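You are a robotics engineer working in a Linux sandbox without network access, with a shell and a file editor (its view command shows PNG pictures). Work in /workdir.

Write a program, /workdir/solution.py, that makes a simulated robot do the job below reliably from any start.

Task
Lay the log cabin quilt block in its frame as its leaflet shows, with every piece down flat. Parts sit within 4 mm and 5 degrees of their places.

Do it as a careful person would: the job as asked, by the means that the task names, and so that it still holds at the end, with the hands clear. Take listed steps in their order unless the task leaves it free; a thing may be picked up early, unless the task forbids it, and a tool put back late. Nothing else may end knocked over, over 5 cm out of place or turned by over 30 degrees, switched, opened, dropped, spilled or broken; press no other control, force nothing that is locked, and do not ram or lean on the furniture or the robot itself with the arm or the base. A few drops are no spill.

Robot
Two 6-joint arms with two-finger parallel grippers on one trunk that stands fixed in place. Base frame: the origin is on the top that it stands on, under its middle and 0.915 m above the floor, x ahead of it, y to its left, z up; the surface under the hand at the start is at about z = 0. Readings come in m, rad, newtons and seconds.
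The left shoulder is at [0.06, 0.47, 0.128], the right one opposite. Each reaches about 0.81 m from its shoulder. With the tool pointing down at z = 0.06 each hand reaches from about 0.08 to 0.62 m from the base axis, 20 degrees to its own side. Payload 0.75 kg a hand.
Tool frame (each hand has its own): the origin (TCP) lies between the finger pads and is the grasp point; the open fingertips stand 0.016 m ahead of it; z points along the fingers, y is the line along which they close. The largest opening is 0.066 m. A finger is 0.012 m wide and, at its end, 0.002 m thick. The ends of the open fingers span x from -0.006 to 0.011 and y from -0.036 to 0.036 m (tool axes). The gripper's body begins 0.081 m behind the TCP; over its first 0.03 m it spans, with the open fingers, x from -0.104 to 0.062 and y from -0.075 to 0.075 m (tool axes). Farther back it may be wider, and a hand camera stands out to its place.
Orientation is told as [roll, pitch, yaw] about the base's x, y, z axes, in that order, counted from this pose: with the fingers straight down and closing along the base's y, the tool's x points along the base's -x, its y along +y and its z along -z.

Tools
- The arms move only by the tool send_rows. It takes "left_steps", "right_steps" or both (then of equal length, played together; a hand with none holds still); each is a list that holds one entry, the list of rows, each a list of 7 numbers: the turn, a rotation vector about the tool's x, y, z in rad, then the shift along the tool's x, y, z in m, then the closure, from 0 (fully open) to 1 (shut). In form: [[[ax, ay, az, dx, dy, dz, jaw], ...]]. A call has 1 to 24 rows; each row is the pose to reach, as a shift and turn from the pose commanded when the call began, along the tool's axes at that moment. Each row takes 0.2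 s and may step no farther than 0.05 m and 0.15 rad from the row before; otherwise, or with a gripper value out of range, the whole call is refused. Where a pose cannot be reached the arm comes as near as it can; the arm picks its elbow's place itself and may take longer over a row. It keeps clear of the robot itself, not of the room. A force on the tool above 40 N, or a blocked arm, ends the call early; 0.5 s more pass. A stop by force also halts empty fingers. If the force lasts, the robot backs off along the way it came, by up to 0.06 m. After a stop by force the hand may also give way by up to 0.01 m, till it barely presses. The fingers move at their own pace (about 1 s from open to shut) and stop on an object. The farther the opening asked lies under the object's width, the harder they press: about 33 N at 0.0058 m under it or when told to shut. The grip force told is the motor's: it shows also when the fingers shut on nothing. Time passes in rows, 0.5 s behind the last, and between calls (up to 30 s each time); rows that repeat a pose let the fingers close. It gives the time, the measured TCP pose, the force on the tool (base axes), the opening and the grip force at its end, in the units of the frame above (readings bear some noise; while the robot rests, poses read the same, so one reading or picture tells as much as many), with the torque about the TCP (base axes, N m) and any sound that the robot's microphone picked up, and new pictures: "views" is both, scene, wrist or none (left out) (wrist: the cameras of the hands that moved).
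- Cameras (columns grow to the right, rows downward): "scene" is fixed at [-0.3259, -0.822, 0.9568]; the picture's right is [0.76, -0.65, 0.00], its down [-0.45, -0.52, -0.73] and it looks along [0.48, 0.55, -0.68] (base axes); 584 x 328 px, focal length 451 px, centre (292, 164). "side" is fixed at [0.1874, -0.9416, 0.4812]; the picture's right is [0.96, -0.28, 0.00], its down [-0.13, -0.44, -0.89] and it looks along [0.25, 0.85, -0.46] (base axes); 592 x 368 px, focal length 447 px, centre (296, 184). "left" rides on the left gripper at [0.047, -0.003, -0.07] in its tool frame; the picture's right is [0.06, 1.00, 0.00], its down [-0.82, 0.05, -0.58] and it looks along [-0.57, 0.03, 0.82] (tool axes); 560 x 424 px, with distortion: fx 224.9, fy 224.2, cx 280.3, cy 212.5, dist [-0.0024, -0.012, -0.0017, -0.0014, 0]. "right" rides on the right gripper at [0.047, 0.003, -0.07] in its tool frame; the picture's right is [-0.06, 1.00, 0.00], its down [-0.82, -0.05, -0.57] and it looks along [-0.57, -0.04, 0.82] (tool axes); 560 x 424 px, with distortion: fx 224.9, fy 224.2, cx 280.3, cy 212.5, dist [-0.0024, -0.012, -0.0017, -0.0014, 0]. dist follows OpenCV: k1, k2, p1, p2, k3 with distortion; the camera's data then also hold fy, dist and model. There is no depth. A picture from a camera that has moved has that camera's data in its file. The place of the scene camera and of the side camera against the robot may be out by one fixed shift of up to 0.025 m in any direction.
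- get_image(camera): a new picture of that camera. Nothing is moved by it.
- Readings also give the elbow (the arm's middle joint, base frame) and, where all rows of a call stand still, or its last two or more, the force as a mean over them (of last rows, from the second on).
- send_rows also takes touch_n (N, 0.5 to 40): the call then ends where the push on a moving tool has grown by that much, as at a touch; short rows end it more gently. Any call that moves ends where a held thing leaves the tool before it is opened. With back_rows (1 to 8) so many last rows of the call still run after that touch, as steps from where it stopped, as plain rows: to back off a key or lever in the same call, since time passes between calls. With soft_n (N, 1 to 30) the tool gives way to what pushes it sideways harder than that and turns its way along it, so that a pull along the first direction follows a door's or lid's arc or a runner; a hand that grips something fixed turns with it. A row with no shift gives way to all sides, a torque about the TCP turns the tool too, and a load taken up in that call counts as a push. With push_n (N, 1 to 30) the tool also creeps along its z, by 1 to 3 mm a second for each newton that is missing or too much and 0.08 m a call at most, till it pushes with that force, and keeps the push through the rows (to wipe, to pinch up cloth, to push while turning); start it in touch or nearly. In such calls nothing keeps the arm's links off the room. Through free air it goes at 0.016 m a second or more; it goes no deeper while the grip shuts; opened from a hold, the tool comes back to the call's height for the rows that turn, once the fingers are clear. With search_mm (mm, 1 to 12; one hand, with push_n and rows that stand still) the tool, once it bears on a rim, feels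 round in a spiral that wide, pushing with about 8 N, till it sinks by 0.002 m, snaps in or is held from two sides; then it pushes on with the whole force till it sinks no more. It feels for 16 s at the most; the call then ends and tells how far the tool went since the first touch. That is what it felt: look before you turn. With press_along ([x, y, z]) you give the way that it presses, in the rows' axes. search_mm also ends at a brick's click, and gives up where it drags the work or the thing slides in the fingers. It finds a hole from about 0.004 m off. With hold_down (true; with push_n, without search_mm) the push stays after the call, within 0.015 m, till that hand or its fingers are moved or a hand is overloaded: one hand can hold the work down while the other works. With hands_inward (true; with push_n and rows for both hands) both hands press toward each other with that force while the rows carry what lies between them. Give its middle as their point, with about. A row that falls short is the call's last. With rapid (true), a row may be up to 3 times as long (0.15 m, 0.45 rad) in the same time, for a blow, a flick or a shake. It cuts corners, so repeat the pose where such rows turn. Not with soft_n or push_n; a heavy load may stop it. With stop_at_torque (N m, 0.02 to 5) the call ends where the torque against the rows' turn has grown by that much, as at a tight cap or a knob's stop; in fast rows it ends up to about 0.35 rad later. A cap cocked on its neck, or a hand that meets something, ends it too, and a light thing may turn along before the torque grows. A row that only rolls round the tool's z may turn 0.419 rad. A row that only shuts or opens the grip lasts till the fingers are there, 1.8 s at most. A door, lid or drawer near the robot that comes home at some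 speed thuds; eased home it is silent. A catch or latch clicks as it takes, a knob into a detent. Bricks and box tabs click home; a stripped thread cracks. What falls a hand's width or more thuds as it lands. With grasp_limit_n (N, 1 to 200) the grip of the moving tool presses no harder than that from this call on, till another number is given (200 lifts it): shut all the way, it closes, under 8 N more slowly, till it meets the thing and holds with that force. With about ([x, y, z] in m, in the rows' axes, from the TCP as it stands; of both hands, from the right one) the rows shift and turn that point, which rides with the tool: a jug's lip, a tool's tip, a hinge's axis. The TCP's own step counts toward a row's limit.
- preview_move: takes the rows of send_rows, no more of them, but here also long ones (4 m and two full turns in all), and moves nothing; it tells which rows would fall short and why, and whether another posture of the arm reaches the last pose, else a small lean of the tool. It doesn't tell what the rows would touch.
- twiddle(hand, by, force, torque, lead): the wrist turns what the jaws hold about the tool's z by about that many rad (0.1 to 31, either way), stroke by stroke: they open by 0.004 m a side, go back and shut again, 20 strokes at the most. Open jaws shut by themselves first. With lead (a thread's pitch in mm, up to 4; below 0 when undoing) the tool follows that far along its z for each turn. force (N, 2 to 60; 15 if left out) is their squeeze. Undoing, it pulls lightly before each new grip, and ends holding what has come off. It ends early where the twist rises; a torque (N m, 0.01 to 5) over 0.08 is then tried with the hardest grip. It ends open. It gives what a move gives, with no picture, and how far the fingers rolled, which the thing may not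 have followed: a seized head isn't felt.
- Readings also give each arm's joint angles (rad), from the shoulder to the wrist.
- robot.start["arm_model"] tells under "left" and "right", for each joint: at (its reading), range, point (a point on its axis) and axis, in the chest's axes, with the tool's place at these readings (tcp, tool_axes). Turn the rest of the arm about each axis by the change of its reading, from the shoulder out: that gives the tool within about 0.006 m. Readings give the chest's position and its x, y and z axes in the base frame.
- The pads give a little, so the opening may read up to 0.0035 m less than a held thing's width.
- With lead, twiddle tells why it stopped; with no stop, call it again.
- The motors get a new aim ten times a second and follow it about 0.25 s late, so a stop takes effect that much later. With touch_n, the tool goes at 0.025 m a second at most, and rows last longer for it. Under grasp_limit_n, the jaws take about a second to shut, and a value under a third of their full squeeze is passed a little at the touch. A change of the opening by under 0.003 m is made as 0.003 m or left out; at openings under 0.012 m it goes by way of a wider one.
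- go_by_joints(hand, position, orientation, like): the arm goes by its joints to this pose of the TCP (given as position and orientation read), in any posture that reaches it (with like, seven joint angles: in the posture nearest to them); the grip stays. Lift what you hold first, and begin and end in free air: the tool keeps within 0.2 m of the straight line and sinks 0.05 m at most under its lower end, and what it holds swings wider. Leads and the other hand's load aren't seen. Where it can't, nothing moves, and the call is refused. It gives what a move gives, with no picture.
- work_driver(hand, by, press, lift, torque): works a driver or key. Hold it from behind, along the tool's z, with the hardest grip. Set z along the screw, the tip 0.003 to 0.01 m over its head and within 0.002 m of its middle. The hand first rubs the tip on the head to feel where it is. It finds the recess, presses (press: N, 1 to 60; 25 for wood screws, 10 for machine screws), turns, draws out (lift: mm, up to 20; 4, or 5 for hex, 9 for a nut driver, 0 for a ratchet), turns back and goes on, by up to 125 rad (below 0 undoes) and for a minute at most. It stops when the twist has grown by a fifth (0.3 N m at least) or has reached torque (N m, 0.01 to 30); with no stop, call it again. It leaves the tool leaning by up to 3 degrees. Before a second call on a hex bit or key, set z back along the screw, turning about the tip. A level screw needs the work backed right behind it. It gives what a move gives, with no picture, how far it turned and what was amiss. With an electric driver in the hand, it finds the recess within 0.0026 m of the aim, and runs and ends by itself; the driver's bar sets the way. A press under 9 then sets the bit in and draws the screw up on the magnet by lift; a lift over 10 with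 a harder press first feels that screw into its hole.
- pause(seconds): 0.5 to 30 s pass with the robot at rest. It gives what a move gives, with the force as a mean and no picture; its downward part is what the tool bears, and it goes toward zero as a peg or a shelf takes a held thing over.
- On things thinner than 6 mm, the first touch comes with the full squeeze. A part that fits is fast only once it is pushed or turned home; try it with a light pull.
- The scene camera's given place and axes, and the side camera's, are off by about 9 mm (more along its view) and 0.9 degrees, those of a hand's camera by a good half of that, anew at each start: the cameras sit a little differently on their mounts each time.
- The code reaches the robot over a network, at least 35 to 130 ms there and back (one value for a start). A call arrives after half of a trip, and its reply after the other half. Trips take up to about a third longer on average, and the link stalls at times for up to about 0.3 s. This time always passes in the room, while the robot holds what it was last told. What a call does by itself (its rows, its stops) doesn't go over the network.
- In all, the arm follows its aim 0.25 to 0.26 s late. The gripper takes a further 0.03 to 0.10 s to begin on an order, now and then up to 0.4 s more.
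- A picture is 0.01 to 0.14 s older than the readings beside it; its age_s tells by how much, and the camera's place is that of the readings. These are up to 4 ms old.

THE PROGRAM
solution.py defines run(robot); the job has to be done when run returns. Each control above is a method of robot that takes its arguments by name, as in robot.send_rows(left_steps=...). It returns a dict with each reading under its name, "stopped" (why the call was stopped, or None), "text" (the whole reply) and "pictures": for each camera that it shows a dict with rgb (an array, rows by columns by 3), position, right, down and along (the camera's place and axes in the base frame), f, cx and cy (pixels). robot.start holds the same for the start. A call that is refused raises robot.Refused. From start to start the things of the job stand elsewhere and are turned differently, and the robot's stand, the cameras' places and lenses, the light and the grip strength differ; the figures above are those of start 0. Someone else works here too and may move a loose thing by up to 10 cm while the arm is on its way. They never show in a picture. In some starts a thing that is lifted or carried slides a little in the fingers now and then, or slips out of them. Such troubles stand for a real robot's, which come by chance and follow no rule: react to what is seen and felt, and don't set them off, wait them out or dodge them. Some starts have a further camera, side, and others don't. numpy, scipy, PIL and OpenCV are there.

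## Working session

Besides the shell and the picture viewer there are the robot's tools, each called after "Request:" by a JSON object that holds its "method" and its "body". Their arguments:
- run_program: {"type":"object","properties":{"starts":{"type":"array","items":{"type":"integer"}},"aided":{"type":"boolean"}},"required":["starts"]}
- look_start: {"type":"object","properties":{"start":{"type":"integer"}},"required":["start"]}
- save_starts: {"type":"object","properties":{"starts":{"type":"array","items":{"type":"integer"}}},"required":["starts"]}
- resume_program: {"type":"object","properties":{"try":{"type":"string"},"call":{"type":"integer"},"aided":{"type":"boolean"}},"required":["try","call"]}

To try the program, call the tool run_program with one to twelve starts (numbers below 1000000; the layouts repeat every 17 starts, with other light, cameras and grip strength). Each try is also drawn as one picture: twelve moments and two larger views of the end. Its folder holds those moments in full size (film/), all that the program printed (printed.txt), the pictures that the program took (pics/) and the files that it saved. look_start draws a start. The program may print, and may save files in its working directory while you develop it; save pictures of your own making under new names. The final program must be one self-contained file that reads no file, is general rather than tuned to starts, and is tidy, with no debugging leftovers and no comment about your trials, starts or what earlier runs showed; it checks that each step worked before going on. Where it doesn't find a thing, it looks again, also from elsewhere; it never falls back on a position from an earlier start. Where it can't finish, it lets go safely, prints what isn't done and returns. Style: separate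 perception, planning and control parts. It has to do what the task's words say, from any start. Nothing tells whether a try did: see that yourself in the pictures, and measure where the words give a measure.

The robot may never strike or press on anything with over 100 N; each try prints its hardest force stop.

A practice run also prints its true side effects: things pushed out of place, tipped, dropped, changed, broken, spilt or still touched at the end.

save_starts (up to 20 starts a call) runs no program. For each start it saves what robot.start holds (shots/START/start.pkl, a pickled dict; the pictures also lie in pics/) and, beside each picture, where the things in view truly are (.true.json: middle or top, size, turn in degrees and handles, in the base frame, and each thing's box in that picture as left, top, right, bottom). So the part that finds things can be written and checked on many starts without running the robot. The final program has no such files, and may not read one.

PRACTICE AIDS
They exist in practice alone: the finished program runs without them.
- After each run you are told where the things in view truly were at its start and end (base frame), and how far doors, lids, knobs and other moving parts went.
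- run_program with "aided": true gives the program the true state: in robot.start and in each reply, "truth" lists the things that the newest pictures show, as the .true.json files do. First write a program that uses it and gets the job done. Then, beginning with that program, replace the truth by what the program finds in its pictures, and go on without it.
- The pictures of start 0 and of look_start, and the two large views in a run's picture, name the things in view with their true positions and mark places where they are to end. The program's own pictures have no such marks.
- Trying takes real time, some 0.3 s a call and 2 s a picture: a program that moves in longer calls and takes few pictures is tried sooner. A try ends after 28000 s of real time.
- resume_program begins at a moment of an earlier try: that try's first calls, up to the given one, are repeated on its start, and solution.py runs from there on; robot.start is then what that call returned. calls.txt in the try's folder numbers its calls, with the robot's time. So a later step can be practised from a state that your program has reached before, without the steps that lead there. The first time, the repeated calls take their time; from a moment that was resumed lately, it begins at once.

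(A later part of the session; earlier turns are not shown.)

```bash
cd /workdir; cut -c1-210 runs/013_start0/log.txt
```

```text
[  0     0] RECOVER
[  3     5]   move l [200. 220. 300.] 0 miss [ 0.3 -0.7  0.7  0.1 -0.1 -0.1] calls 1 op 66.0
[  4     8]   move r [190. -50. 250.] 0 miss [ 0.5  0.1  0.6 -0.3  0.1 -0.2] calls 1 op 25.3
[  7     9]   mount right True [ 2.9  7.6  2.8 -0.2  0.1 -0. ]
[  8    11]   move r [190. -50. 250.] 0 miss [ 0.6  0.8 -1.4 -0.2 -0.  -0. ] calls 1 op 65.5
[  9    11]   follow frame True L1215 e0.99 c1.00 ends[0.99, 1.0, 0.98, 1.0] rel [-12.   -1.    1.5   0.5  -2.   -0.3] chi 2.0 at [ 255.4 -104.8    0. ] -0.5
[  9    11]   find_frame True ['L1215 e0.99 c1.00 ends[0.99, 1.0, 0.98, 1.0]'] (array([ 255.4, -104.8]), np.float64(-0.5))
[  9    11] SURVEY right
[ 10    15]   move r [ 240. -370.  300.] 0 miss [-0.3  0.7  0.1 -0.1  0.  -0.2] calls 1 op 65.5
[ 11    15]   find_piece long purple log True (array([ 370.2, -477.3,   18.8]), np.float64(7.4), np.float64(0.0), np.False_)
[ 11    15]   find_piece short purple log True (array([ 252.6, -311.8,   14.9]), np.float64(7.4), np.float64(0.0), np.False_)
[ 11    15]   find_piece long yellow log True (array([ 364.9, -357.8,   16.4]), np.float64(7.5), np.float64(0.0), np.False_)
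[ 11    15]   find_piece short yellow log True (array([ 254.8, -433.1,   15.7]), np.float64(7.6), np.float64(0.0), np.False_)
[ 11    15]   find_piece long green log True (array([ 385.5, -415.7,   21.1]), np.float64(7.5), np.float64(0.0), np.False_)
[ 11    15]   find_piece short green log True (array([ 235.7, -375.2,   18.7]), np.float64(8.7), np.float64(0.0), np.False_)
[ 11    15]   find_piece red hearth square True (array([ 238.7, -495.6,   25.5]), np.float64(7.5), np.float64(0.0), np.False_)
[ 12    25]   move l [190.  50. 250.] 0 miss [0.7 0.7 0.3 0.1 0.1 0.1] calls 1 op 25.2
[ 15    26]   mount left True [-2.7 -3.2  0.8 -0.4 -0.2  0.2]
[ 16    29]   move l [190.  50. 250.] 0 miss [ 0.5 -0.8 -0.5 -0.  -0.   0.1] calls 1 op 65.6
[ 17    29]   follow frame True L1121 e0.99 c0.96 ends[1.0, 1.0, 0.98, 1.0] rel [ 1.7  0.6 -1.9  0.2  0.8 -0.2] chi 0.5 at [258.2 -99.9   0. ] 0.4
[ 17    29]   find_frame True ['L1121 e0.99 c0.96 ends[1.0, 1.0, 0.98, 1.0]'] (array([258.2, -99.9]), np.float64(0.4))
[ 17    29] SURVEY left
[ 18    33]   move l [200. 220. 300.] 0 miss [ 0.1 -0.8  0.3 -0.1 -0.  -0.1] calls 1 op 65.6
[ 19    33]   find_piece long blue log True (array([256.1, 295.6,  11.8]), np.float64(2.8), np.float64(0.0), np.False_)
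[ 19    33]   find_piece short blue log True (array([253.2, 114.1,   8.1]), np.float64(2.8), np.float64(0.0), np.False_)
[ 19    33]   find_piece long pink log True (array([272.6, 176.3,  11. ]), np.float64(2.7), np.float64(0.0), np.False_)
[ 19    33]   find_piece short pink log True (array([300.8, 237.8,  10.1]), np.float64(2.7), np.float64(0.0), np.False_)
[ 19    33] PICK left long blue log
[ 20    42]   move l [181.4 292.   87. ] 3 miss [-0.3 -1.   1.1 -0.  -0.2 -0.1] calls 1 op 40.6
[ 21    42]   follow long blue log True L507 e0.98 c1.00 ends[0.75, 0.88] rel [-2.2  1.2 -0.2 -0.  -0.1  0.4] chi 0.5 at [257.7 294.6  11.8] 2.6
[ 22    44]   move l [257.7 294.6  45.3] 3 miss [-1.5  1.7  0.2 -0.3  0.1  0. ] calls 1 op 40.6
[ 23    44]   follow long blue log True L569 e0.84 c0.99 ends[1.0] rel [ 0.6  1.9  0.6 -0.1 -0.1  0.1] chi 1.4 at [257.9 293.5  11.8] 1.5
[ 24    46]   move l [257.9 293.5  29.3] 1 miss [ 0.4  0.3  0.4 -0.2 -0.1  0.1] calls 1 op 40.6
[ 26    50]   move l [258.3 293.8  87. ] 2 miss [-0.5  0.7 -0.9  0.2  0.3  0.2] calls 1 op 23.3
[ 26    50] INSERT left long blue log
[ 27    54]   move l [193.9 -15.5  87. ] 0 miss [-0.5  0.5 -0.5  0.3  0.1  0.1] calls 1 op 23.3
[ 28    54]   held L446 e0.65 c0.98 ends[0.85] [-1.   0.2 -1.   0.2  1.  -0.2]
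[ 28    54]   follow frame True L723 e0.96 c0.97 ends[0.56, 0.98, 0.97] rel [ 1.2  0.4 -0.3 -0.1  0.   0.1] chi 1.1 at [ 254.  -100.9    0. ] -0.9
[ 29    57]   move l [253.3 -16.8  58. ] -1 miss [ 1.2  0.6 -1.   0.1  0.  -0.1] calls 1 op 23.3
[ 30    57]   held L451 e0.66 c0.98 ends[1.0] [-1.   0.2 -1.1  0.3  1.1 -0.2]
[ 30    57]   follow frame True L220 e0.95 c0.89 ends[0.37] rel [-0.1  0.  -0.2 -0.  -0.   0. ] chi 0.5 at [ 254.1 -101.     0. ] -0.9
[ 31    61]   move l [256.1 -11.4  43.1] -1 miss [-1.3 -1.5  0.6 -0.4  0.1 -0.1] calls 1 op 23.3
[ 32    61]   held L449 e0.68 c0.98 ends[0.99] [-1.2  0.1 -1.6  0.3  1.5 -0.2]
[ 32    61]   follow frame True L223 e0.92 c0.86 ends[0.38] rel [-0.3  0.3 -0.1 -0.   0.   0. ] chi 0.3 at [ 254.4 -101.2    0. ] -0.9
[ 32    61]   MISFIT along -1.9 outward [-0.2  0.1] up [0.2 1.9]
[ 32    61] LET_GO
[ 33    63] CHECK left long blue log
[ 34    65]   move l [179.2 -11.7  97. ] -1 miss [-0.3  0.1  0.9 -0.2 -0.1 -0. ] calls 1 op 36.4
[ 35    65]   follow frame True L1004 e0.95 c0.92 ends[0.52, 1.0, 0.96, 0.98] rel [ 0.4 -0.3 -0.4  0.1 -0.1  0. ] chi 1.1 at [ 253.9 -101.     0. ] -1.0
[ 35    65]   follow long blue log True L477 e0.99 c1.00 ends[1.0, 1.0] rel [-1.3 -0.1  0.   0.  -0.3 -0.1] chi 0.4 at [253.9 -12.9  23.1] -1.0
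[ 35    65]   MISFIT along -0.7 outward [ 0.1 -0. ] up [-0.9  0.1]
[ 35    65] PICK left short blue log
[ 36    68]   move l [191.  111.1  87. ] 3 miss [-1.7 -1.4  0.1 -0.   0.  -0.1] calls 1 op 40.3
[ 37    68]   follow short blue log True L495 e0.98 c0.99 ends[0.62, 0.99] rel [ 4.4 -0.2 -2.7 -0.  -0.   1.5] chi 1.1 at [249.1 112.8  10.7] 1.4
[ 38    70]   move l [249.1 112.8  44.2] 1 miss [-0.6  2.1  0.9  0.1  0.   0.1] calls 1 op 40.3
[ 39    70]   follow short blue log True L548 e0.82 c0.99 ends[0.87] rel [-0.2 -0.1 -0.4 -0.   0.   0.1] chi 0.7 at [249.3 112.8  11. ] 1.3
[ 41    74]   move l [249.3 112.8  28.5] 1 miss [-0.2 -0.2 -0.1 -0.2  0.  -0. ] calls 2 op 40.3
[ 43    78]   move l [249.1 112.7  87. ] 1 miss [-0.5  1.  -1.1  0.2  0.1  0.1] calls 1 op 23.3
[ 43    78] HAND_ON left short blue log
[ 44    80]   move l [194.7  -8.7  87. ] -1 miss [-0.4  0.9  0.7  0.3  0.2  0.2] calls 1 op 23.3
[ 45    80]   held L448 e0.89 c0.98 ends[0.97] [ 0.4 -0.1  0.2  0.2 -0.4 -0.1]
[ 45    80]   follow frame True L371 e0.94 c1.00 ends[1.0, 0.97, 0.88] rel [-0.3  0.  -0.1 -0.   0.  -0. ] chi 0.7 at [ 253.4 -101.1    0. ] -1.0
[ 46    83]   move l [254.7  -9.7  75.8] -1 miss [-0.  -0.4 -1.3  0.1  0.1 -0. ] calls 1 op 23.3
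[ 47    83]   held L448 e0.93 c0.98 ends[0.75] [ 0.1  0.   0.1  0.2 -0.2 -0. ]
[ 47    83]   follow frame True L219 e0.92 c0.96 ends[] rel [ 0.1  0.1  0.1  0.   0.  -0.1] chi 0.5 at [ 253.3 -101.1    0. ] -1.0
[ 48    86]   move l [254.9  -9.8  55.9] -1 miss [-0.9 -0.3  0.7 -0.1  0.1  0.1] calls 1 op 23.3
[ 48    86] LET_GO
[ 49    87] PICK right short blue log
[ 50    91]   move l [200. 220. 300.] 0 miss [-0.9 -0.5 -0.9  0.3  0.2 -0.1] calls 1 op 36.4
[ 51    96]   move r [191.8  -9.2 112. ] -1 miss [-1.2 -0.   0.5  0.1 -0.1 -0.1] calls 1 op 40.5
[ 52    96]   follow frame True L1263 e0.94 c0.95 ends[0.9, 1.0, 0.91, 1.0, 1.0] rel [-2.3  2.  -0.4  0.3  0.   0.3] chi 1.6 at [ 253.5 -101.3    0. ] -1.0
[ 52    96]   follow short blue log True L468 e0.91 c0.99 ends[0.49, 1.0] rel [-0.3  0.3  0.8  0.1  0.  -0.2] chi 0.9 at [254.4 -10.4  37.9] -0.8
[ 53    98]   move r [254.4 -10.4  71.4] -1 miss [-0.4  0.7  0.8 -0.  -0.2  0.1] calls 1 op 40.5
[ 54    98]   follow frame True L346 e0.94 c0.94 ends[0.89] rel [-0.9 -0.1 -1.3 -0.2  0.   0. ] chi 1.9 at [ 253.7 -101.3    0. ] -0.9
[ 54    98]   follow short blue log True L563 e0.94 c0.99 ends[0.87] rel [ 0.1  0.2  0.  -0.  -0.  -0.1] chi 0.4 at [254.3 -10.4  37.8] -0.6
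[ 56   102]   move r [254.3 -10.4  55.3] -1 miss [-0.1  0.6 -0.4  0.1 -0.1 -0.1] calls 2 op 40.5
[ 58   105]   move r [254.2  -9.8  87. ] -1 miss [-0.2 -0.4 -2.6 -0.1 -0.  -0. ] calls 1 op 23.3
[ 58   105] INSERT right short blue log
[ 59   110]   move r [ 168.1 -175.7   87. ] 89 miss [-0.5  0.4 -1.1 -0.1 -0.   0. ] calls 1 op 23.3
[ 60   110]   held L440 e0.97 c0.99 ends[1.0] [13.2 -0.4 -0.9 -1.2  1.2 -0.2]
[ 60   110]   follow frame True L730 e0.94 c0.93 ends[1.0] rel [-0.  -0.5 -0.3 -0.2 -0.   0.1] chi 0.7 at [ 253.7 -101.2    0. ] -1.0
[ 61   113]   move r [ 169.  -129.1   61.7] 89 miss [-0.9 -1.2  0.6 -0.2 -0.  -0.2] calls 1 op 23.3
[ 62   113]   held L428 e0.88 c0.96 ends[0.6] [11.7 -0.5 -1.7 -0.9  2.3 -0.4]
[ 62   113]   follow frame True L272 e0.97 c0.87 ends[1.0] rel [-0.1 -0.  -0.1 -0.  -0.   0. ] chi 0.4 at [ 253.7 -101.2    0. ] -1.0
[ 63   118]   move r [ 163.4 -124.4   43.2] 89 miss [ 1.9  0.9  0.4  0.3 -0.4 -0.5] calls 1 op 23.3
[ 64   118]   held L432 e0.94 c0.98 ends[0.96] [ 0.7 -0.2 -0.1 -0.4  4.8 -0.2]
[ 64   118]   follow frame True L348 e0.97 c0.96 ends[0.4, 1.0, 0.98] rel [-0.5 -0.5 -0.2 -0.1 -0.1  0.3] chi 0.9 at [ 254.2 -101.2    0. ] -1.3
[ 64   118]   MISFIT along -10.8 outward [ 0.2 -0.1] up [-1.2  5.7]
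[ 64   118] PRINT Trying again: the short blue log does not go down.
[ 64   118] RECOVER
[ 64   118] INSERT right short blue log
[ 65   120]   move r [ 168.3 -177.    87. ] 89 miss [-0.   1.2 -0.5 -0.3 -0.1 -0.1] calls 1 op 23.3
[ 66   120]   held L408 e0.98 c0.98 ends[0.98] [ 0.9 -0.2 -0.1 -0.6  4.9 -0.1]
[ 66   120]   follow frame True L735 e0.95 c0.92 ends[0.75, 1.0] rel [-0.2  0.2  0.   0.  -0.  -0.1] chi 0.5 at [ 254.2 -101.2    0. ] -1.2
[ 67   123]   move r [ 169.6 -117.6   61. ] 89 miss [ 0.4  0.9  0.2 -0.1 -0.2  0. ] calls 1 op 23.3
[ 68   123]   held L400 e0.97 c0.98 ends[0.96] [ 0.9 -0.1 -0.  -0.4  5.  -0.1]
[ 68   123]   follow frame True L408 e0.95 c0.93 ends[1.0] rel [ 0.  0.  0.  0. -0. -0.] chi 0.1 at [ 254.2 -101.2    0. ] -1.2
[ 69   128]   move r [ 164.2 -114.    41.9] 89 miss [ 1.4  0.1 -1.4 -0.3 -0.1  0.1] calls 1 op 23.3
[ 70   128]   held L417 e0.82 c0.99 ends[0.22] None
[ 70   128] PRINT Trying again: the short blue log is not seen in the fingers.
[ 70   128] RECOVER
[ 70   128] INSERT right short blue log
[ 71   131]   move r [ 168.5 -177.4   87. ] 89 miss [-0.3  0.1  0.7 -0.   0.  -0. ] calls 1 op 23.3
[ 72   131]   held L402 e0.91 c0.98 ends[0.73] [ 1.1 -0.1  0.1 -0.6  5.  -0.1]
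[ 72   131]   follow frame True L731 e0.96 c0.93 ends[1.0, 1.0] rel [-0.   0.1  0.1 -0.   0.  -0. ] chi 0.2 at [ 254.2 -101.2    0. ] -1.1
[ 73   134]   move r [ 169.7 -117.8   60.8] 89 miss [-0.7  0.8  0.4  0.  -0.2  0. ] calls 1 op 23.3
[ 74   134]   held L399 e0.97 c0.98 ends[0.97] [ 1.  -0.1  0.  -0.3  5.1 -0.1]
[ 74   134]   follow frame True L330 e0.84 c0.90 ends[0.96] rel [ 0.1 -0.1 -0.1 -0.   0.  -0. ] chi 0.4 at [ 254.1 -101.1    0. ] -1.1
[ 75   138]   move r [ 164.1 -114.1   41.8] 89 miss [ 1.7  0.8 -1.1 -0.2 -0.1  0.1] calls 1 op 23.3
[ 76   138]   held L435 e0.98 c0.98 ends[1.0] [23.6 -0.2 -2.1  1.6  4.6 -0.2]
[ 76   138]   follow frame True L234 e0.98 c0.97 ends[1.0] rel [-0.2 -0.6 -0.1 -0.  -0.   0. ] chi 0.5 at [ 254.4 -100.6    0. ] -1.2
[ 76   138]   MISFIT along 22.9 outward [0.5 0.1] up [ 0.  -0.8]
[ 76   138] LET_GO
[ 77   139] CHECK right short blue log
[ 78   142]   move r [ 165.1 -150.4   97. ] 89 miss [-0.4  0.5 -0.9 -0.  -0.   0.1] calls 1 op 36.4
[ 79   142]   follow frame True L1333 e0.94 c0.92 ends[1.0, 1.0, 0.99, 0.98] rel [ 0.3  1.  -0.1  0.1 -0.  -0.1] chi 1.1 at [ 254.  -101.4    0. ] -1.1
[ 79   142]   follow short blue log False L465 e0.85 c1.00 ends[1.0, 0.13] rel [-0.6 -0.   1.1 -0.1  0.3  0.1] chi 0.7 at [165.9 -88.1  22.7] 89.0
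[ 79   142]   find_piece short blue log True (array([ 164.9, -112.2,   23.3]), np.float64(88.8), np.float64(3.8), np.True_)
[ 79   142] PRINT Trying again: the short blue log is not where it was.
[ 79   142] RECOVER
[ 79   142] PICK right short blue log
[ 80   146]   move r [ 163.6 -174.4   96.8] 89 miss [-0.3  0.4 -0.9  0.   0.1 -0. ] calls 1 op 40.3
[ 81   146]   follow frame True L1265 e0.96 c0.91 ends[0.95, 0.99, 0.94, 0.98, 1.0] rel [-0.  -0.2  0.1 -0.  -0.  -0. ] chi 0.7 at [ 254.  -101.3    0. ] -1.1
[ 81   146]   follow short blue log True L626 e0.98 c0.99 ends[0.57, 0.97] rel [-0.8 -0.8  0.5  1.  -0.9 -0. ] chi 0.6 at [ 165.2 -112.6   21.8] 88.9
[ 82   148]   move r [ 166.9 -111.7   55.3] 89 miss [ 0.9 -1.5 -0.5  0.   0.2 -0. ] calls 1 op 40.3
[ 83   148]   follow frame True L639 e0.94 c0.82 ends[1.0, 0.92, 0.97, 1.0] rel [ 0.1 -0.1 -0.1 -0.   0.   0. ] chi 0.5 at [ 254.  -101.2    0. ] -1.1
[ 83   148]   follow short blue log True L570 e0.95 c0.98 ends[0.37] rel [-0.1  0.  -0.1 -0.   0.1  0. ] chi 0.6 at [ 165.2 -112.3   22. ] 88.8
[ 84   150]   move r [ 166.1 -111.9   39.4] 89 miss [0.7 0.8 0.8 0.1 0.  0.1] calls 1 op 40.3
[ 86   154]   move r [ 166.8 -111.1   87. ] 89 miss [-1.1 -0.5 -1.8 -0.2  0.1 -0.1] calls 1 op 23.5
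[ 86   154] INSERT right short blue log
[ 87   156]   move r [ 168.5 -174.6   87. ] 89 miss [-0.1  0.6 -1.4  0.  -0.1  0. ] calls 1 op 23.5
[ 88   156]   held L438 e0.90 c0.97 ends[0.86] [11.6 -0.3 -1.4 -0.4  1.  -0.4]
[ 88   156]   follow frame True L783 e0.91 c0.94 ends[0.2, 1.0] rel [ 0. -0. -0. -0. -0. -0.] chi 0.2 at [ 254.  -101.2    0. ] -1.1
[ 89   159]   move r [ 169.1 -127.3   62.2] 89 miss [-0.4  1.1 -0.5  0.1  0.1  0.1] calls 1 op 23.5
[ 90   159]   held L431 e0.81 c0.98 ends[0.94] [10.7 -0.5 -1.8 -0.6  1.6 -0.6]
[ 90   159]   follow frame True L358 e0.91 c0.90 ends[0.96] rel [-0.1 -0.1 -0.1 -0.   0.   0. ] chi 0.4 at [ 254.  -101.2    0. ] -1.1
[ 91   163]   move r [ 163.7 -122.9   43.5] 89 miss [ 1.9  0.5  0.1  0.2 -0.1 -0.5] calls 1 op 23.3
[ 92   163]   held L423 e0.96 c0.98 ends[0.96] [ 0.3 -0.2 -0.6 -0.1  4.2 -0. ]
[ 92   163]   follow frame True L351 e0.92 c0.96 ends[0.4, 1.0, 0.74] rel [-0.2 -0.2 -0.   0.   0.   0.2] chi 0.4 at [ 254.3 -101.2    0. ] -1.3
[ 92   163]   MISFIT along -10.4 outward [ 0.3 -0.3] up [-1.6  5.6]
[ 92   163] PRINT Trying again: the short blue log does not go down.
[ 92   163] PRINT Not done, as the short blue log does not go down.  Not laid: short blue log, long pink log, short pink log, long purple log, short purple log, long yellow log, short yellow log, long green log
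[ 94   170]   move r [ 240. -370.  300.] 0 miss [-0.7 -0.2 -0.7 -0.1  0.1 -0.1] calls 2 op 23.3
[ 94   170] cpu 25
```

```bash
cd /workdir && cat dev/ov.py; python3 dev/ov.py 013_start0 28 60 64
```

```text
import sys,glob,cv2,numpy as np
d=sys.argv[1];fs=[f for c in sys.argv[2:] for f in sorted(glob.glob(f'/workdir/runs/{d}/ov/{int(c):03d}_*.jpg'))]
ims=[cv2.imread(f) for f in fs][:6];cols=2 if len(ims)<=4 else 3
if cols==3: ims=[cv2.resize(i,None,fx=.75,fy=.75,interpolation=cv2.INTER_AREA) for i in ims]
if len(ims)==1: cols=1
while len(ims)%cols: ims.append(ims[0]*0)
cv2.imwrite('/workdir/v/o.jpg',np.vstack([np.hstack(ims[i:i+cols]) for i in range(0,len(ims),cols)]),[1,92])
```

View /workdir/v/o.jpg

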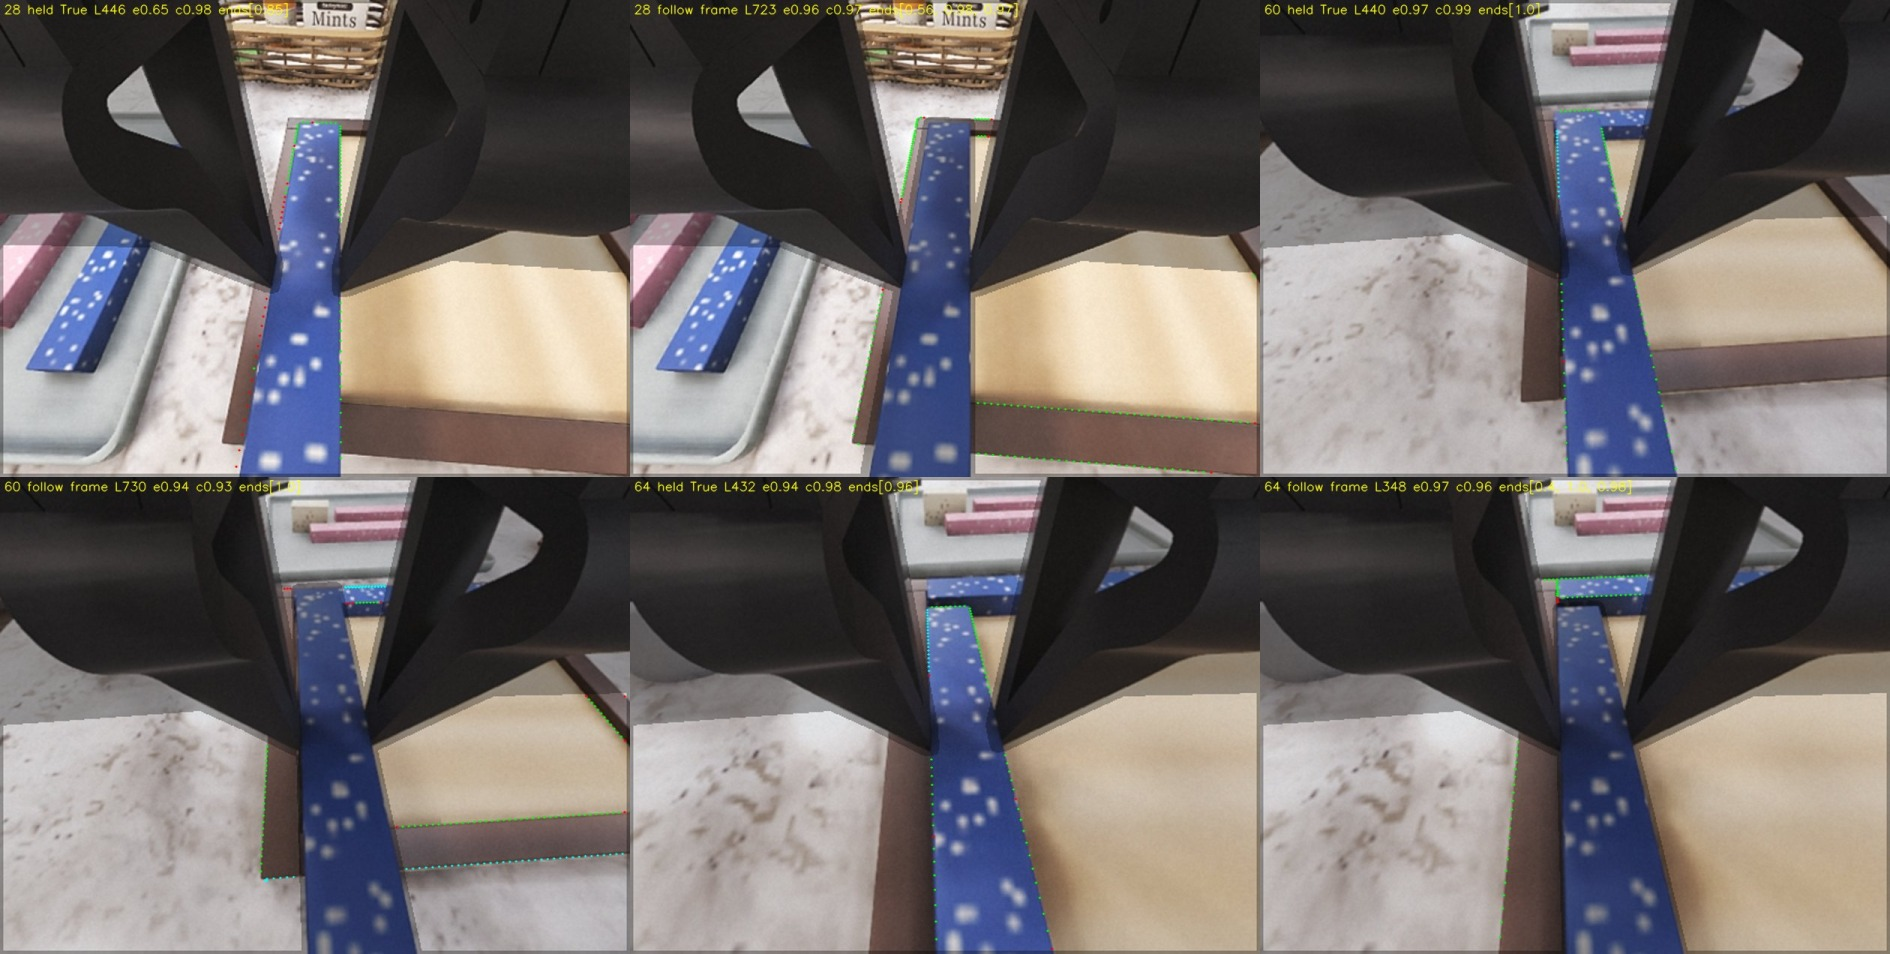

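```bash
cd /workdir && grep -v " move " runs/013_start3/log.txt | cut -c1-190 | sed -n '18,200p'; echo; grep -v " move " runs/013_start10/log.txt | cut -c1-190 | sed -n '22,200p'
```

```text
[ 19    34]   find_piece short pink log True (array([292.6, 261.2,  13.5]), np.float64(12.7), np.float64(0.0), np.False_)
[ 19    34] PICK left long blue log
[ 21    44]   follow long blue log True L476 e0.97 c1.00 ends[1.0, 1.0] rel [-1.6  0.2 -0.5  0.   0.1  0.6] chi 0.4 at [241.6 311.1  12.5] 12.3
[ 23    46]   follow long blue log True L571 e0.99 c0.99 ends[1.0] rel [ 0.4  3.   0.8 -0.  -0.1 -0. ] chi 1.7 at [242.6 309.6  12.4] 10.6
[ 27    54] INSERT left long blue log
[ 29    58]   held L487 e0.96 c0.98 ends[0.91] [ 1.   0.1 -0.5  0.  -0.6  0.2]
[ 29    58]   follow frame True L729 e0.95 c0.99 ends[0.9, 0.98, 0.95] rel [ 3.2  0.7 -1.4 -0.1  0.1 -0. ] chi 2.7 at [ 292.9 -123.2    0. ] 1.6
[ 32    63]   held L478 e0.96 c1.00 ends[0.99] [ 0.3  0.1 -0.8  0.2 -0.1  0.1]
[ 32    63]   follow frame True L226 e0.95 c0.99 ends[0.76] rel [-0.   0.  -0.1 -0.   0.   0. ] chi 0.2 at [ 292.9 -123.3    0. ] 1.6
[ 34    68]   held L487 e0.95 c1.00 ends[0.86] [ 0.2  0.1 -0.7  0.2 -0.1  0.1]
[ 34    68]   follow frame True L224 e0.95 c0.95 ends[0.7] rel [-0.1 -0.  -0.  -0.   0.  -0. ] chi 0.2 at [ 293.  -123.3    0. ] 1.6
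[ 34    68]   MISFIT along -0.4 outward [0.3 0.4] up [-1.  -1.4]
[ 34    68] LET_GO
[ 35    69] CHECK left long blue log
[ 37    72]   follow frame True L982 e0.95 c0.95 ends[0.72, 1.0, 0.86, 1.0] rel [ 0.4 -0.3 -0.1  0.   0.   0. ] chi 0.6 at [ 292.6 -123.1    0. ] 1.6
[ 37    72]   follow long blue log True L451 e0.99 c0.99 ends[1.0, 1.0] rel [0.8 0.1 1.3 0.  0.2 0.1] chi 0.5 at [290.  -34.6  22.5] 1.6
[ 37    72]   MISFIT along -0.6 outward [0.1 0.2] up [-0.6 -1.3]
[ 37    72] PICK left short blue log
[ 39    74]   follow short blue log True L465 e0.98 c0.99 ends[0.62, 1.0] rel [ 5.  -0.4  0.7 -0.  -0.   2.2] chi 1.2 at [263.4 129.9  11.3] 10.5
[ 41    77]   follow short blue log False L556 e0.01 c0.42 ends[0.0] rel [-0.   0.4  0.  -0.  -0.  -0. ] chi 0.5 at [263.4 129.6  11.2] 10.5
[ 41    77]   find_piece short blue log False False
[ 41    77] PRINT Trying again: the short blue log is not where it was.
[ 41    77] RECOVER
[ 41    77] SEARCH short blue log
[ 43    82]   find_piece short blue log True (array([236.8, 141.4,   9.5]), np.float64(10.1), np.float64(0.0), np.False_)
[ 43    82] PICK left short blue log
[ 45    87]   follow short blue log True L451 e0.98 c0.99 ends[0.62, 1.0] rel [ 1.  -0.8 -2.2 -0.  -0.   0. ] chi 0.6 at [235.7 142.   11.6] 10.0
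[ 47    89]   follow short blue log True L558 e0.98 c0.99 ends[1.0] rel [-0.2  0.2 -0.1  0.   0.  -0.1] chi 0.4 at [235.8 141.9  11.6] 10.0
[ 51    97] REPLY stopped in row 9 (left hand): the held thing left the tool; the commanded pose is now the measured one ['t: 97.2', "left joints allow a turn about the tool's z of: [4.363, 
[ 51    97] PRINT Trying again: the left arm stopped: stopped in row 9 (left hand): the held thing left the tool; the commanded pose is now the measured one.
[ 51    97] RECOVER
[ 55   102]   find_piece short blue log True (array([237.7, 127.9,  12.3]), np.float64(1.8), np.float64(0.0), np.False_)
[ 55   102] PICK left short blue log
[ 57   106]   follow short blue log True L446 e0.98 c1.00 ends[0.62, 1.0] rel [-0.5  0.   1.1  0.  -0.   0.2] chi 0.3 at [238.2 127.7  11.3] 1.6
[ 59   108]   follow short blue log True L556 e0.96 c0.99 ends[0.88] rel [-0.3 -0.  -0.4  0.   0.   0. ] chi 0.8 at [238.4 127.8  11.6] 1.6
[ 62   115] HAND_ON left short blue log
[ 64   118]   held L462 e0.95 c0.98 ends[0.62] [-0.1  0.1 -0.3 -0.1 -0.1  0.2]
[ 64   118]   follow frame True L727 e0.93 c0.99 ends[0.71, 0.93, 1.0] rel [ 0.1  0.2 -0.1  0.1 -0.  -0.1] chi 0.7 at [ 293.4 -122.8    0. ] 1.6
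[ 67   122]   held L456 e0.98 c0.98 ends[1.0] [-0.   0.1 -0.3 -0.2 -0.1  0.2]
[ 67   122]   follow frame True L207 e0.95 c0.97 ends[0.86] rel [ 0.  -0.2 -0.  -0.  -0.   0. ] chi 0.5 at [ 293.5 -122.8    0. ] 1.7
[ 68   125] LET_GO
[ 69   126] PICK right short blue log
[ 72   135]   follow frame True L1459 e0.99 c0.99 ends[0.96, 1.0, 1.0, 1.0, 1.0] rel [-3.   2.6  0.6  0.5  0.1  3.1] chi 2.8 at [ 293.2 -123.2    0. ] 1.4
[ 72   135]   follow short blue log True L303 e0.98 c0.99 ends[0.99, 0.99] rel [0.3 0.1 0.8 0.  0.  0.2] chi 1.1 at [290.9 -31.5  37.8] 1.6
[ 74   137]   follow frame True L613 e0.97 c0.99 ends[0.98] rel [ 0.3 -1.1  0.2  0.   0.  -0. ] chi 1.4 at [ 294. -123.    0.] 1.7
[ 74   137]   follow short blue log True L300 e1.00 c0.97 ends[0.99] rel [ 0.2 -0.2  0.2  0.   0.  -0. ] chi 0.7 at [290.9 -31.3  37.7] 1.9
[ 77   143] INSERT right short blue log
[ 79   148]   held L298 e0.93 c0.97 ends[0.75] [-75.6   0.2   0.2   0.5   1.7  -0.2]
[ 79   148]   follow frame True L1000 e0.93 c0.85 ends[0.0, 0.46, 0.81, 0.87] rel [-1.2 -0.3  0.5  0.1 -0.1 -0.1] chi 1.2 at [ 294.4 -122.8    0. ] 1.9
[ 83   156]   held L435 e0.89 c0.96 ends[0.73] [-3.9  0.  -1.7  0.3 -1.1 -0.1]
[ 83   156]   follow frame True L495 e0.94 c0.98 ends[0.96] rel [-0.  -0.3 -0.2 -0.1  0.1 -0. ] chi 1.1 at [ 294.3 -122.8    0. ] 1.8
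[ 85   160]   held L409 e0.92 c0.96 ends[0.81] [-3.6  0.1 -1.6  0.5 -1.2 -0. ]
[ 85   160]   follow frame True L249 e0.96 c0.83 ends[1.0] rel [-0.1 -0.1 -0.1 -0.  -0.   0. ] chi 0.3 at [ 294.3 -122.8    0. ] 1.8
[ 87   164]   held L303 e0.92 c0.99 ends[0.5] [-70.4   0.2  -3.6   1.   -0.2  -0.2]
[ 87   164]   follow frame True L448 e0.92 c0.81 ends[0.0, 0.95, 0.76] rel [ 0.3 -1.5 -0.1 -0.   0.   0.3] chi 1.0 at [ 294.1 -121.8    0. ] 1.5
[ 87   164]   MISFIT along -68.9 outward [-0.4 -1.3] up [-2.1  1.8]
[ 90   171]   held L492 e0.68 c0.99 ends[0.56] [-24.9   0.4  -3.7   7.3  -2.7  -0.3]
[ 90   171]   follow frame False L233 e0.22 c0.34 ends[0.0] rel [ 0.6  0.1 -0.   0.  -0.  -0.1] chi 0.4 at [ 293.5 -121.8    0. ] 1.6
[ 90   171]   follow frame False L197 e0.34 c0.36 ends[0.13] rel [ -1.1 -13.6  -0.1   0.   -0.    2. ] chi 2.2 at [ 293.4 -111.4    0. ] -0.5
[ 90   171]   find_frame False ['L197 e0.34 c0.36 ends[0.13]'] (array([ 294.1, -121.8]), np.float64(1.5))
[ 90   171] PRINT Trying again: the frame is not where it was.
[ 90   171] RECOVER
[ 90   171] INSERT right short blue log
[ 92   175]   held L602 e0.86 c0.99 ends[0.62] [-24.7   0.5  -3.7   7.4  -2.6  -0.2]
[ 92   175]   follow frame False L1218 e0.20 c0.16 ends[0.0, 0.12, 0.06, 0.0] rel [ 3.4  0.9 -0.  -0.   0.  -0.2] chi 0.7 at [ 290.5 -122.4    0. ] 1.7
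[ 92   175]   follow frame False L1193 e0.23 c0.16 ends[0.0, 0.13, 0.08, 0.0] rel [ 2.   2.  -0.  -0.   0.  -0.9] chi 0.5 at [ 291.4 -122.6    0. ] 2.4
[ 92   175]   follow frame True L1078 e0.96 c0.91 ends[0.84, 0.0, 0.31, 1.0, 0.74] rel [  2.2 -10.8  -0.1   0.    0.    0.7] chi 1.1 at [279.7 -72.2   0. ] -10.7
[ 92   175]   find_frame True ['L1078 e0.96 c0.91 ends[0.84, 0.0, 0.31, 1.0, 0.74]'] (array([279.7, -72.2]), np.float64(-10.7))
[ 94   180]   held L413 e0.85 c0.98 ends[0.83] [-2.   0.  -2.4  1.4 -1.5 -0.6]
[ 94   180]   follow frame True L523 e0.68 c0.98 ends[0.0, 0.47, 0.92, 1.0] rel [ 0.4  0.1 -0.1 -0.   0.   0.1] chi 0.9 at [279.4 -72.3   0. ] -10.7
[ 98   186]   held L411 e0.96 c0.98 ends[0.97] [-2.   0.1 -2.   1.3 -1.2 -0.6]
[ 98   186]   follow frame True L246 e0.99 c0.83 ends[1.0] rel [ 0.1 -0.1 -0.2 -0.  -0.   0. ] chi 0.8 at [279.4 -72.2   0. ] -10.7
[100   190]   held L458 e0.96 c0.98 ends[0.88] [18.4  0.1 -1.3  4.  -2.1 -0.5]
[100   190]   follow frame True L231 e0.91 c0.90 ends[1.0] rel [ 0.2 -1.1 -0.1 -0.  -0.   0.3] chi 0.7 at [279.3 -71.6   0. ] -11.0
[100   190]   MISFIT along 19.4 outward [ 0.2 -0.9] up [ 2.5 -0.6]
[102   194]   held L387 e0.86 c0.98 ends[0.0] None
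[102   194] PRINT Trying again: the short blue log is not seen in the fingers.
[102   194] PRINT Not done, as the short blue log is not seen in the fingers.  Not laid: short blue log, long pink log, short pink log, long purple log, short purple log, long yellow log, sh
[103   199] cpu 31

[ 21    43]   follow long blue log True L549 e0.97 c1.00 ends[0.75, 1.0] rel [ 6.1  1.3 -0.1  0.  -0.   0.2] chi 1.0 at [261.6 321.8  12.5] -11.1
[ 23    45]   follow long blue log True L567 e0.99 c0.99 ends[0.99] rel [-0.1 -3.6 -0.2 -0.   0.   0.1] chi 1.7 at [261.3 323.5  12.5] -8.8
[ 26    52] INSERT left long blue log
[ 28    56]   held L466 e0.94 c1.00 ends[1.0] [-0.1  0.1 -0.2  0.  -0.3  0. ]
[ 28    56]   follow frame True L665 e0.96 c0.92 ends[0.67, 0.97, 0.96] rel [ 0.5  0.3 -0.9 -0.1  0.1 -0. ] chi 1.0 at [216.  -63.8   0. ] -0.0
[ 30    58]   held L471 e0.98 c1.00 ends[1.0] [-0.   0.1 -0.2  0.3 -0.3  0. ]
[ 30    58]   follow frame True L223 e0.97 c0.88 ends[0.56] rel [ 0.  -0.4 -0.1 -0.   0.  -0. ] chi 0.7 at [216.1 -63.6   0. ] 0.2
[ 32    63]   held L472 e0.94 c0.98 ends[0.93] [ 0.5  0.1 -0.1  0.2 -0.7 -0. ]
[ 32    63]   follow frame True L230 e0.95 c0.82 ends[0.56] rel [-0.1 -0.1 -0.  -0.   0.   0. ] chi 0.3 at [216.1 -63.5   0. ] 0.2
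[ 32    63]   MISFIT along 0.2 outward [0.2 0.3] up [ 0.8 -0.2]
[ 32    63] LET_GO
[ 33    65] CHECK left long blue log
[ 35    67]   follow frame True L1024 e0.96 c0.84 ends[0.58, 1.0, 0.92, 1.0] rel [ 0.   0.1 -0.1  0.  -0.1 -0.1] chi 0.5 at [216.2 -63.5   0. ] 0.3
[ 35    67]   follow long blue log True L500 e0.97 c1.00 ends[1.0, 1.0] rel [ 1.1 -0.2  0.5  0.  -0.   0.1] chi 0.4 at [215.8  25.1  23. ] 0.3
[ 35    67]   MISFIT along -1.1 outward [0.1 0.5] up [-0.6 -0.5]
[ 35    67] PICK left short blue log
[ 37    70]   follow short blue log True L487 e0.96 c1.00 ends[0.62, 1.0] rel [-3.3  3.7 -0.6  0.   0.  -2.6] chi 1.0 at [222.7 145.9  11.2] -8.5
[ 39    72]   follow short blue log True L543 e0.98 c0.99 ends[0.88] rel [-0.2 -0.2 -0.1  0.   0.  -0. ] chi 0.5 at [222.9 146.   11.3] -8.5
[ 42    78] INSERT left short blue log
[ 44    83]   held L417 e0.94 c1.00 ends[1.0] [ 0.6  0.1 -0.9  0.  -0.3  0.1]
[ 44    83]   follow frame True L711 e0.90 c0.97 ends[0.95] rel [-0.1 -0.4 -0.1  0.1  0.3  0. ] chi 0.9 at [217.1 -63.2   0. ] 0.3
[ 46    86]   held L456 e0.94 c0.98 ends[1.0] [ 0.7  0.1 -1.   0.  -0.3  0. ]
[ 46    86]   follow frame True L198 e0.91 c1.00 ends[0.95] rel [ 0.5 -0.2  0.2  0.   0.   0. ] chi 0.8 at [216.9 -63.2   0. ] 0.2
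[ 48    91]   held L452 e0.92 c0.98 ends[1.0] [ 0.2  0.1 -1.  -0.1  0.9 -0. ]
[ 48    91]   follow frame True L216 e0.93 c0.99 ends[0.95] rel [ 0.1 -0.4  0.   0.   0.   0.1] chi 0.2 at [216.9 -62.9   0. ] 0.1
[ 48    91]   MISFIT along 0.7 outward [ 0.1 -0.2] up [ 3.1 -0.6]
[ 48    91] LET_GO
[ 49    92] CHECK left short blue log
[ 51    95]   follow frame True L1263 e0.87 c0.97 ends[1.0, 0.98, 1.0] rel [-0.2 -0.3 -0.1 -0.   0.1  0.1] chi 0.7 at [216.8 -62.8   0. ] 0.0
[ 51    95]   follow short blue log False L464 e1.00 c0.99 ends[1.0, 0.34] rel [-0.1 -0.3  1.5  0.1  0.2  0.3] chi 0.7 at [128.8 -74.8  22.3] -90.1
[ 51    95]   find_piece short blue log True (array([128.7, -74.9,  22.6]), np.float64(-90.1), np.float64(0.0), np.True_)
[ 51    95] PRINT Trying again: the short blue log is not where it was.
[ 51    95] RECOVER
[ 51    95] PICK right short blue log
[ 54   107]   follow frame True L1183 e0.98 c0.92 ends[0.8, 0.96, 0.85, 1.0, 1.0] rel [-7.6 -1.4  0.1  0.4  0.5 -0.9] chi 2.4 at [218.3 -62.4   0. ] 0.3
[ 54   107]   follow short blue log False L467 e0.96 c0.98 ends[0.0, 0.72] rel [ 0.   2.1  0.8 -0.  -0.  -0.4] chi 0.4 at [130.3 -74.9  21.7] 90.2
[ 54   107]   find_piece short blue log False False
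[ 54   107] PRINT Trying again: the short blue log is not where it was.
[ 54   107] RECOVER
[ 54   107] SEARCH short blue log
[ 56   115]   find_piece short blue log False False
[ 58   120]   find_piece short blue log False False
[ 60   124]   find_piece short blue log False False
[ 62   127]   find_piece short blue log False False
[ 64   133]   find_piece short blue log True (array([129.7, -78.3,  18.9]), np.float64(-89.7), np.float64(0.0), np.True_)
[ 64   133] PICK right short blue log
[ 66   141]   follow frame True L1349 e0.96 c0.92 ends[0.71, 0.97, 1.0, 0.95, 1.0] rel [-0.4 -0.1  0.1  0.  -0.  -0.1] chi 0.7 at [218.3 -62.3   0. ] 0.3
[ 66   141]   follow short blue log False L434 e0.99 c0.97 ends[0.0, 0.73] rel [-3.6  0.5 -2.2 -0.  -0.   0.1] chi 0.9 at [130.3 -74.9  21.1] 90.2
[ 66   141]   find_piece short blue log False False
[ 66   141] PRINT Trying again: the short blue log is not where it was.
[ 66   141] RECOVER
[ 66   141] SEARCH short blue log
[ 68   148]   find_piece short blue log False False
[ 70   152]   find_piece short blue log False False
[ 72   157]   find_piece short blue log False False
[ 74   159]   find_piece short blue log False False
[ 76   166]   find_piece short blue log False False
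[ 78   171]   find_piece short blue log False False
[ 81   180]   find_piece short blue log False False
[ 83   184]   find_piece short blue log False False
[ 85   189]   find_piece short blue log False False
[ 87   191]   find_piece short blue log False False
[ 89   196]   find_piece short blue log False False
[ 91   200]   find_piece short blue log False False
[ 91   200] PRINT Not done, as the short blue log is not to be found.  Not laid: short blue log, long pink log, short pink log, long purple log, short purple log, long yellow log, short yell
[ 92   204] cpu 52
```

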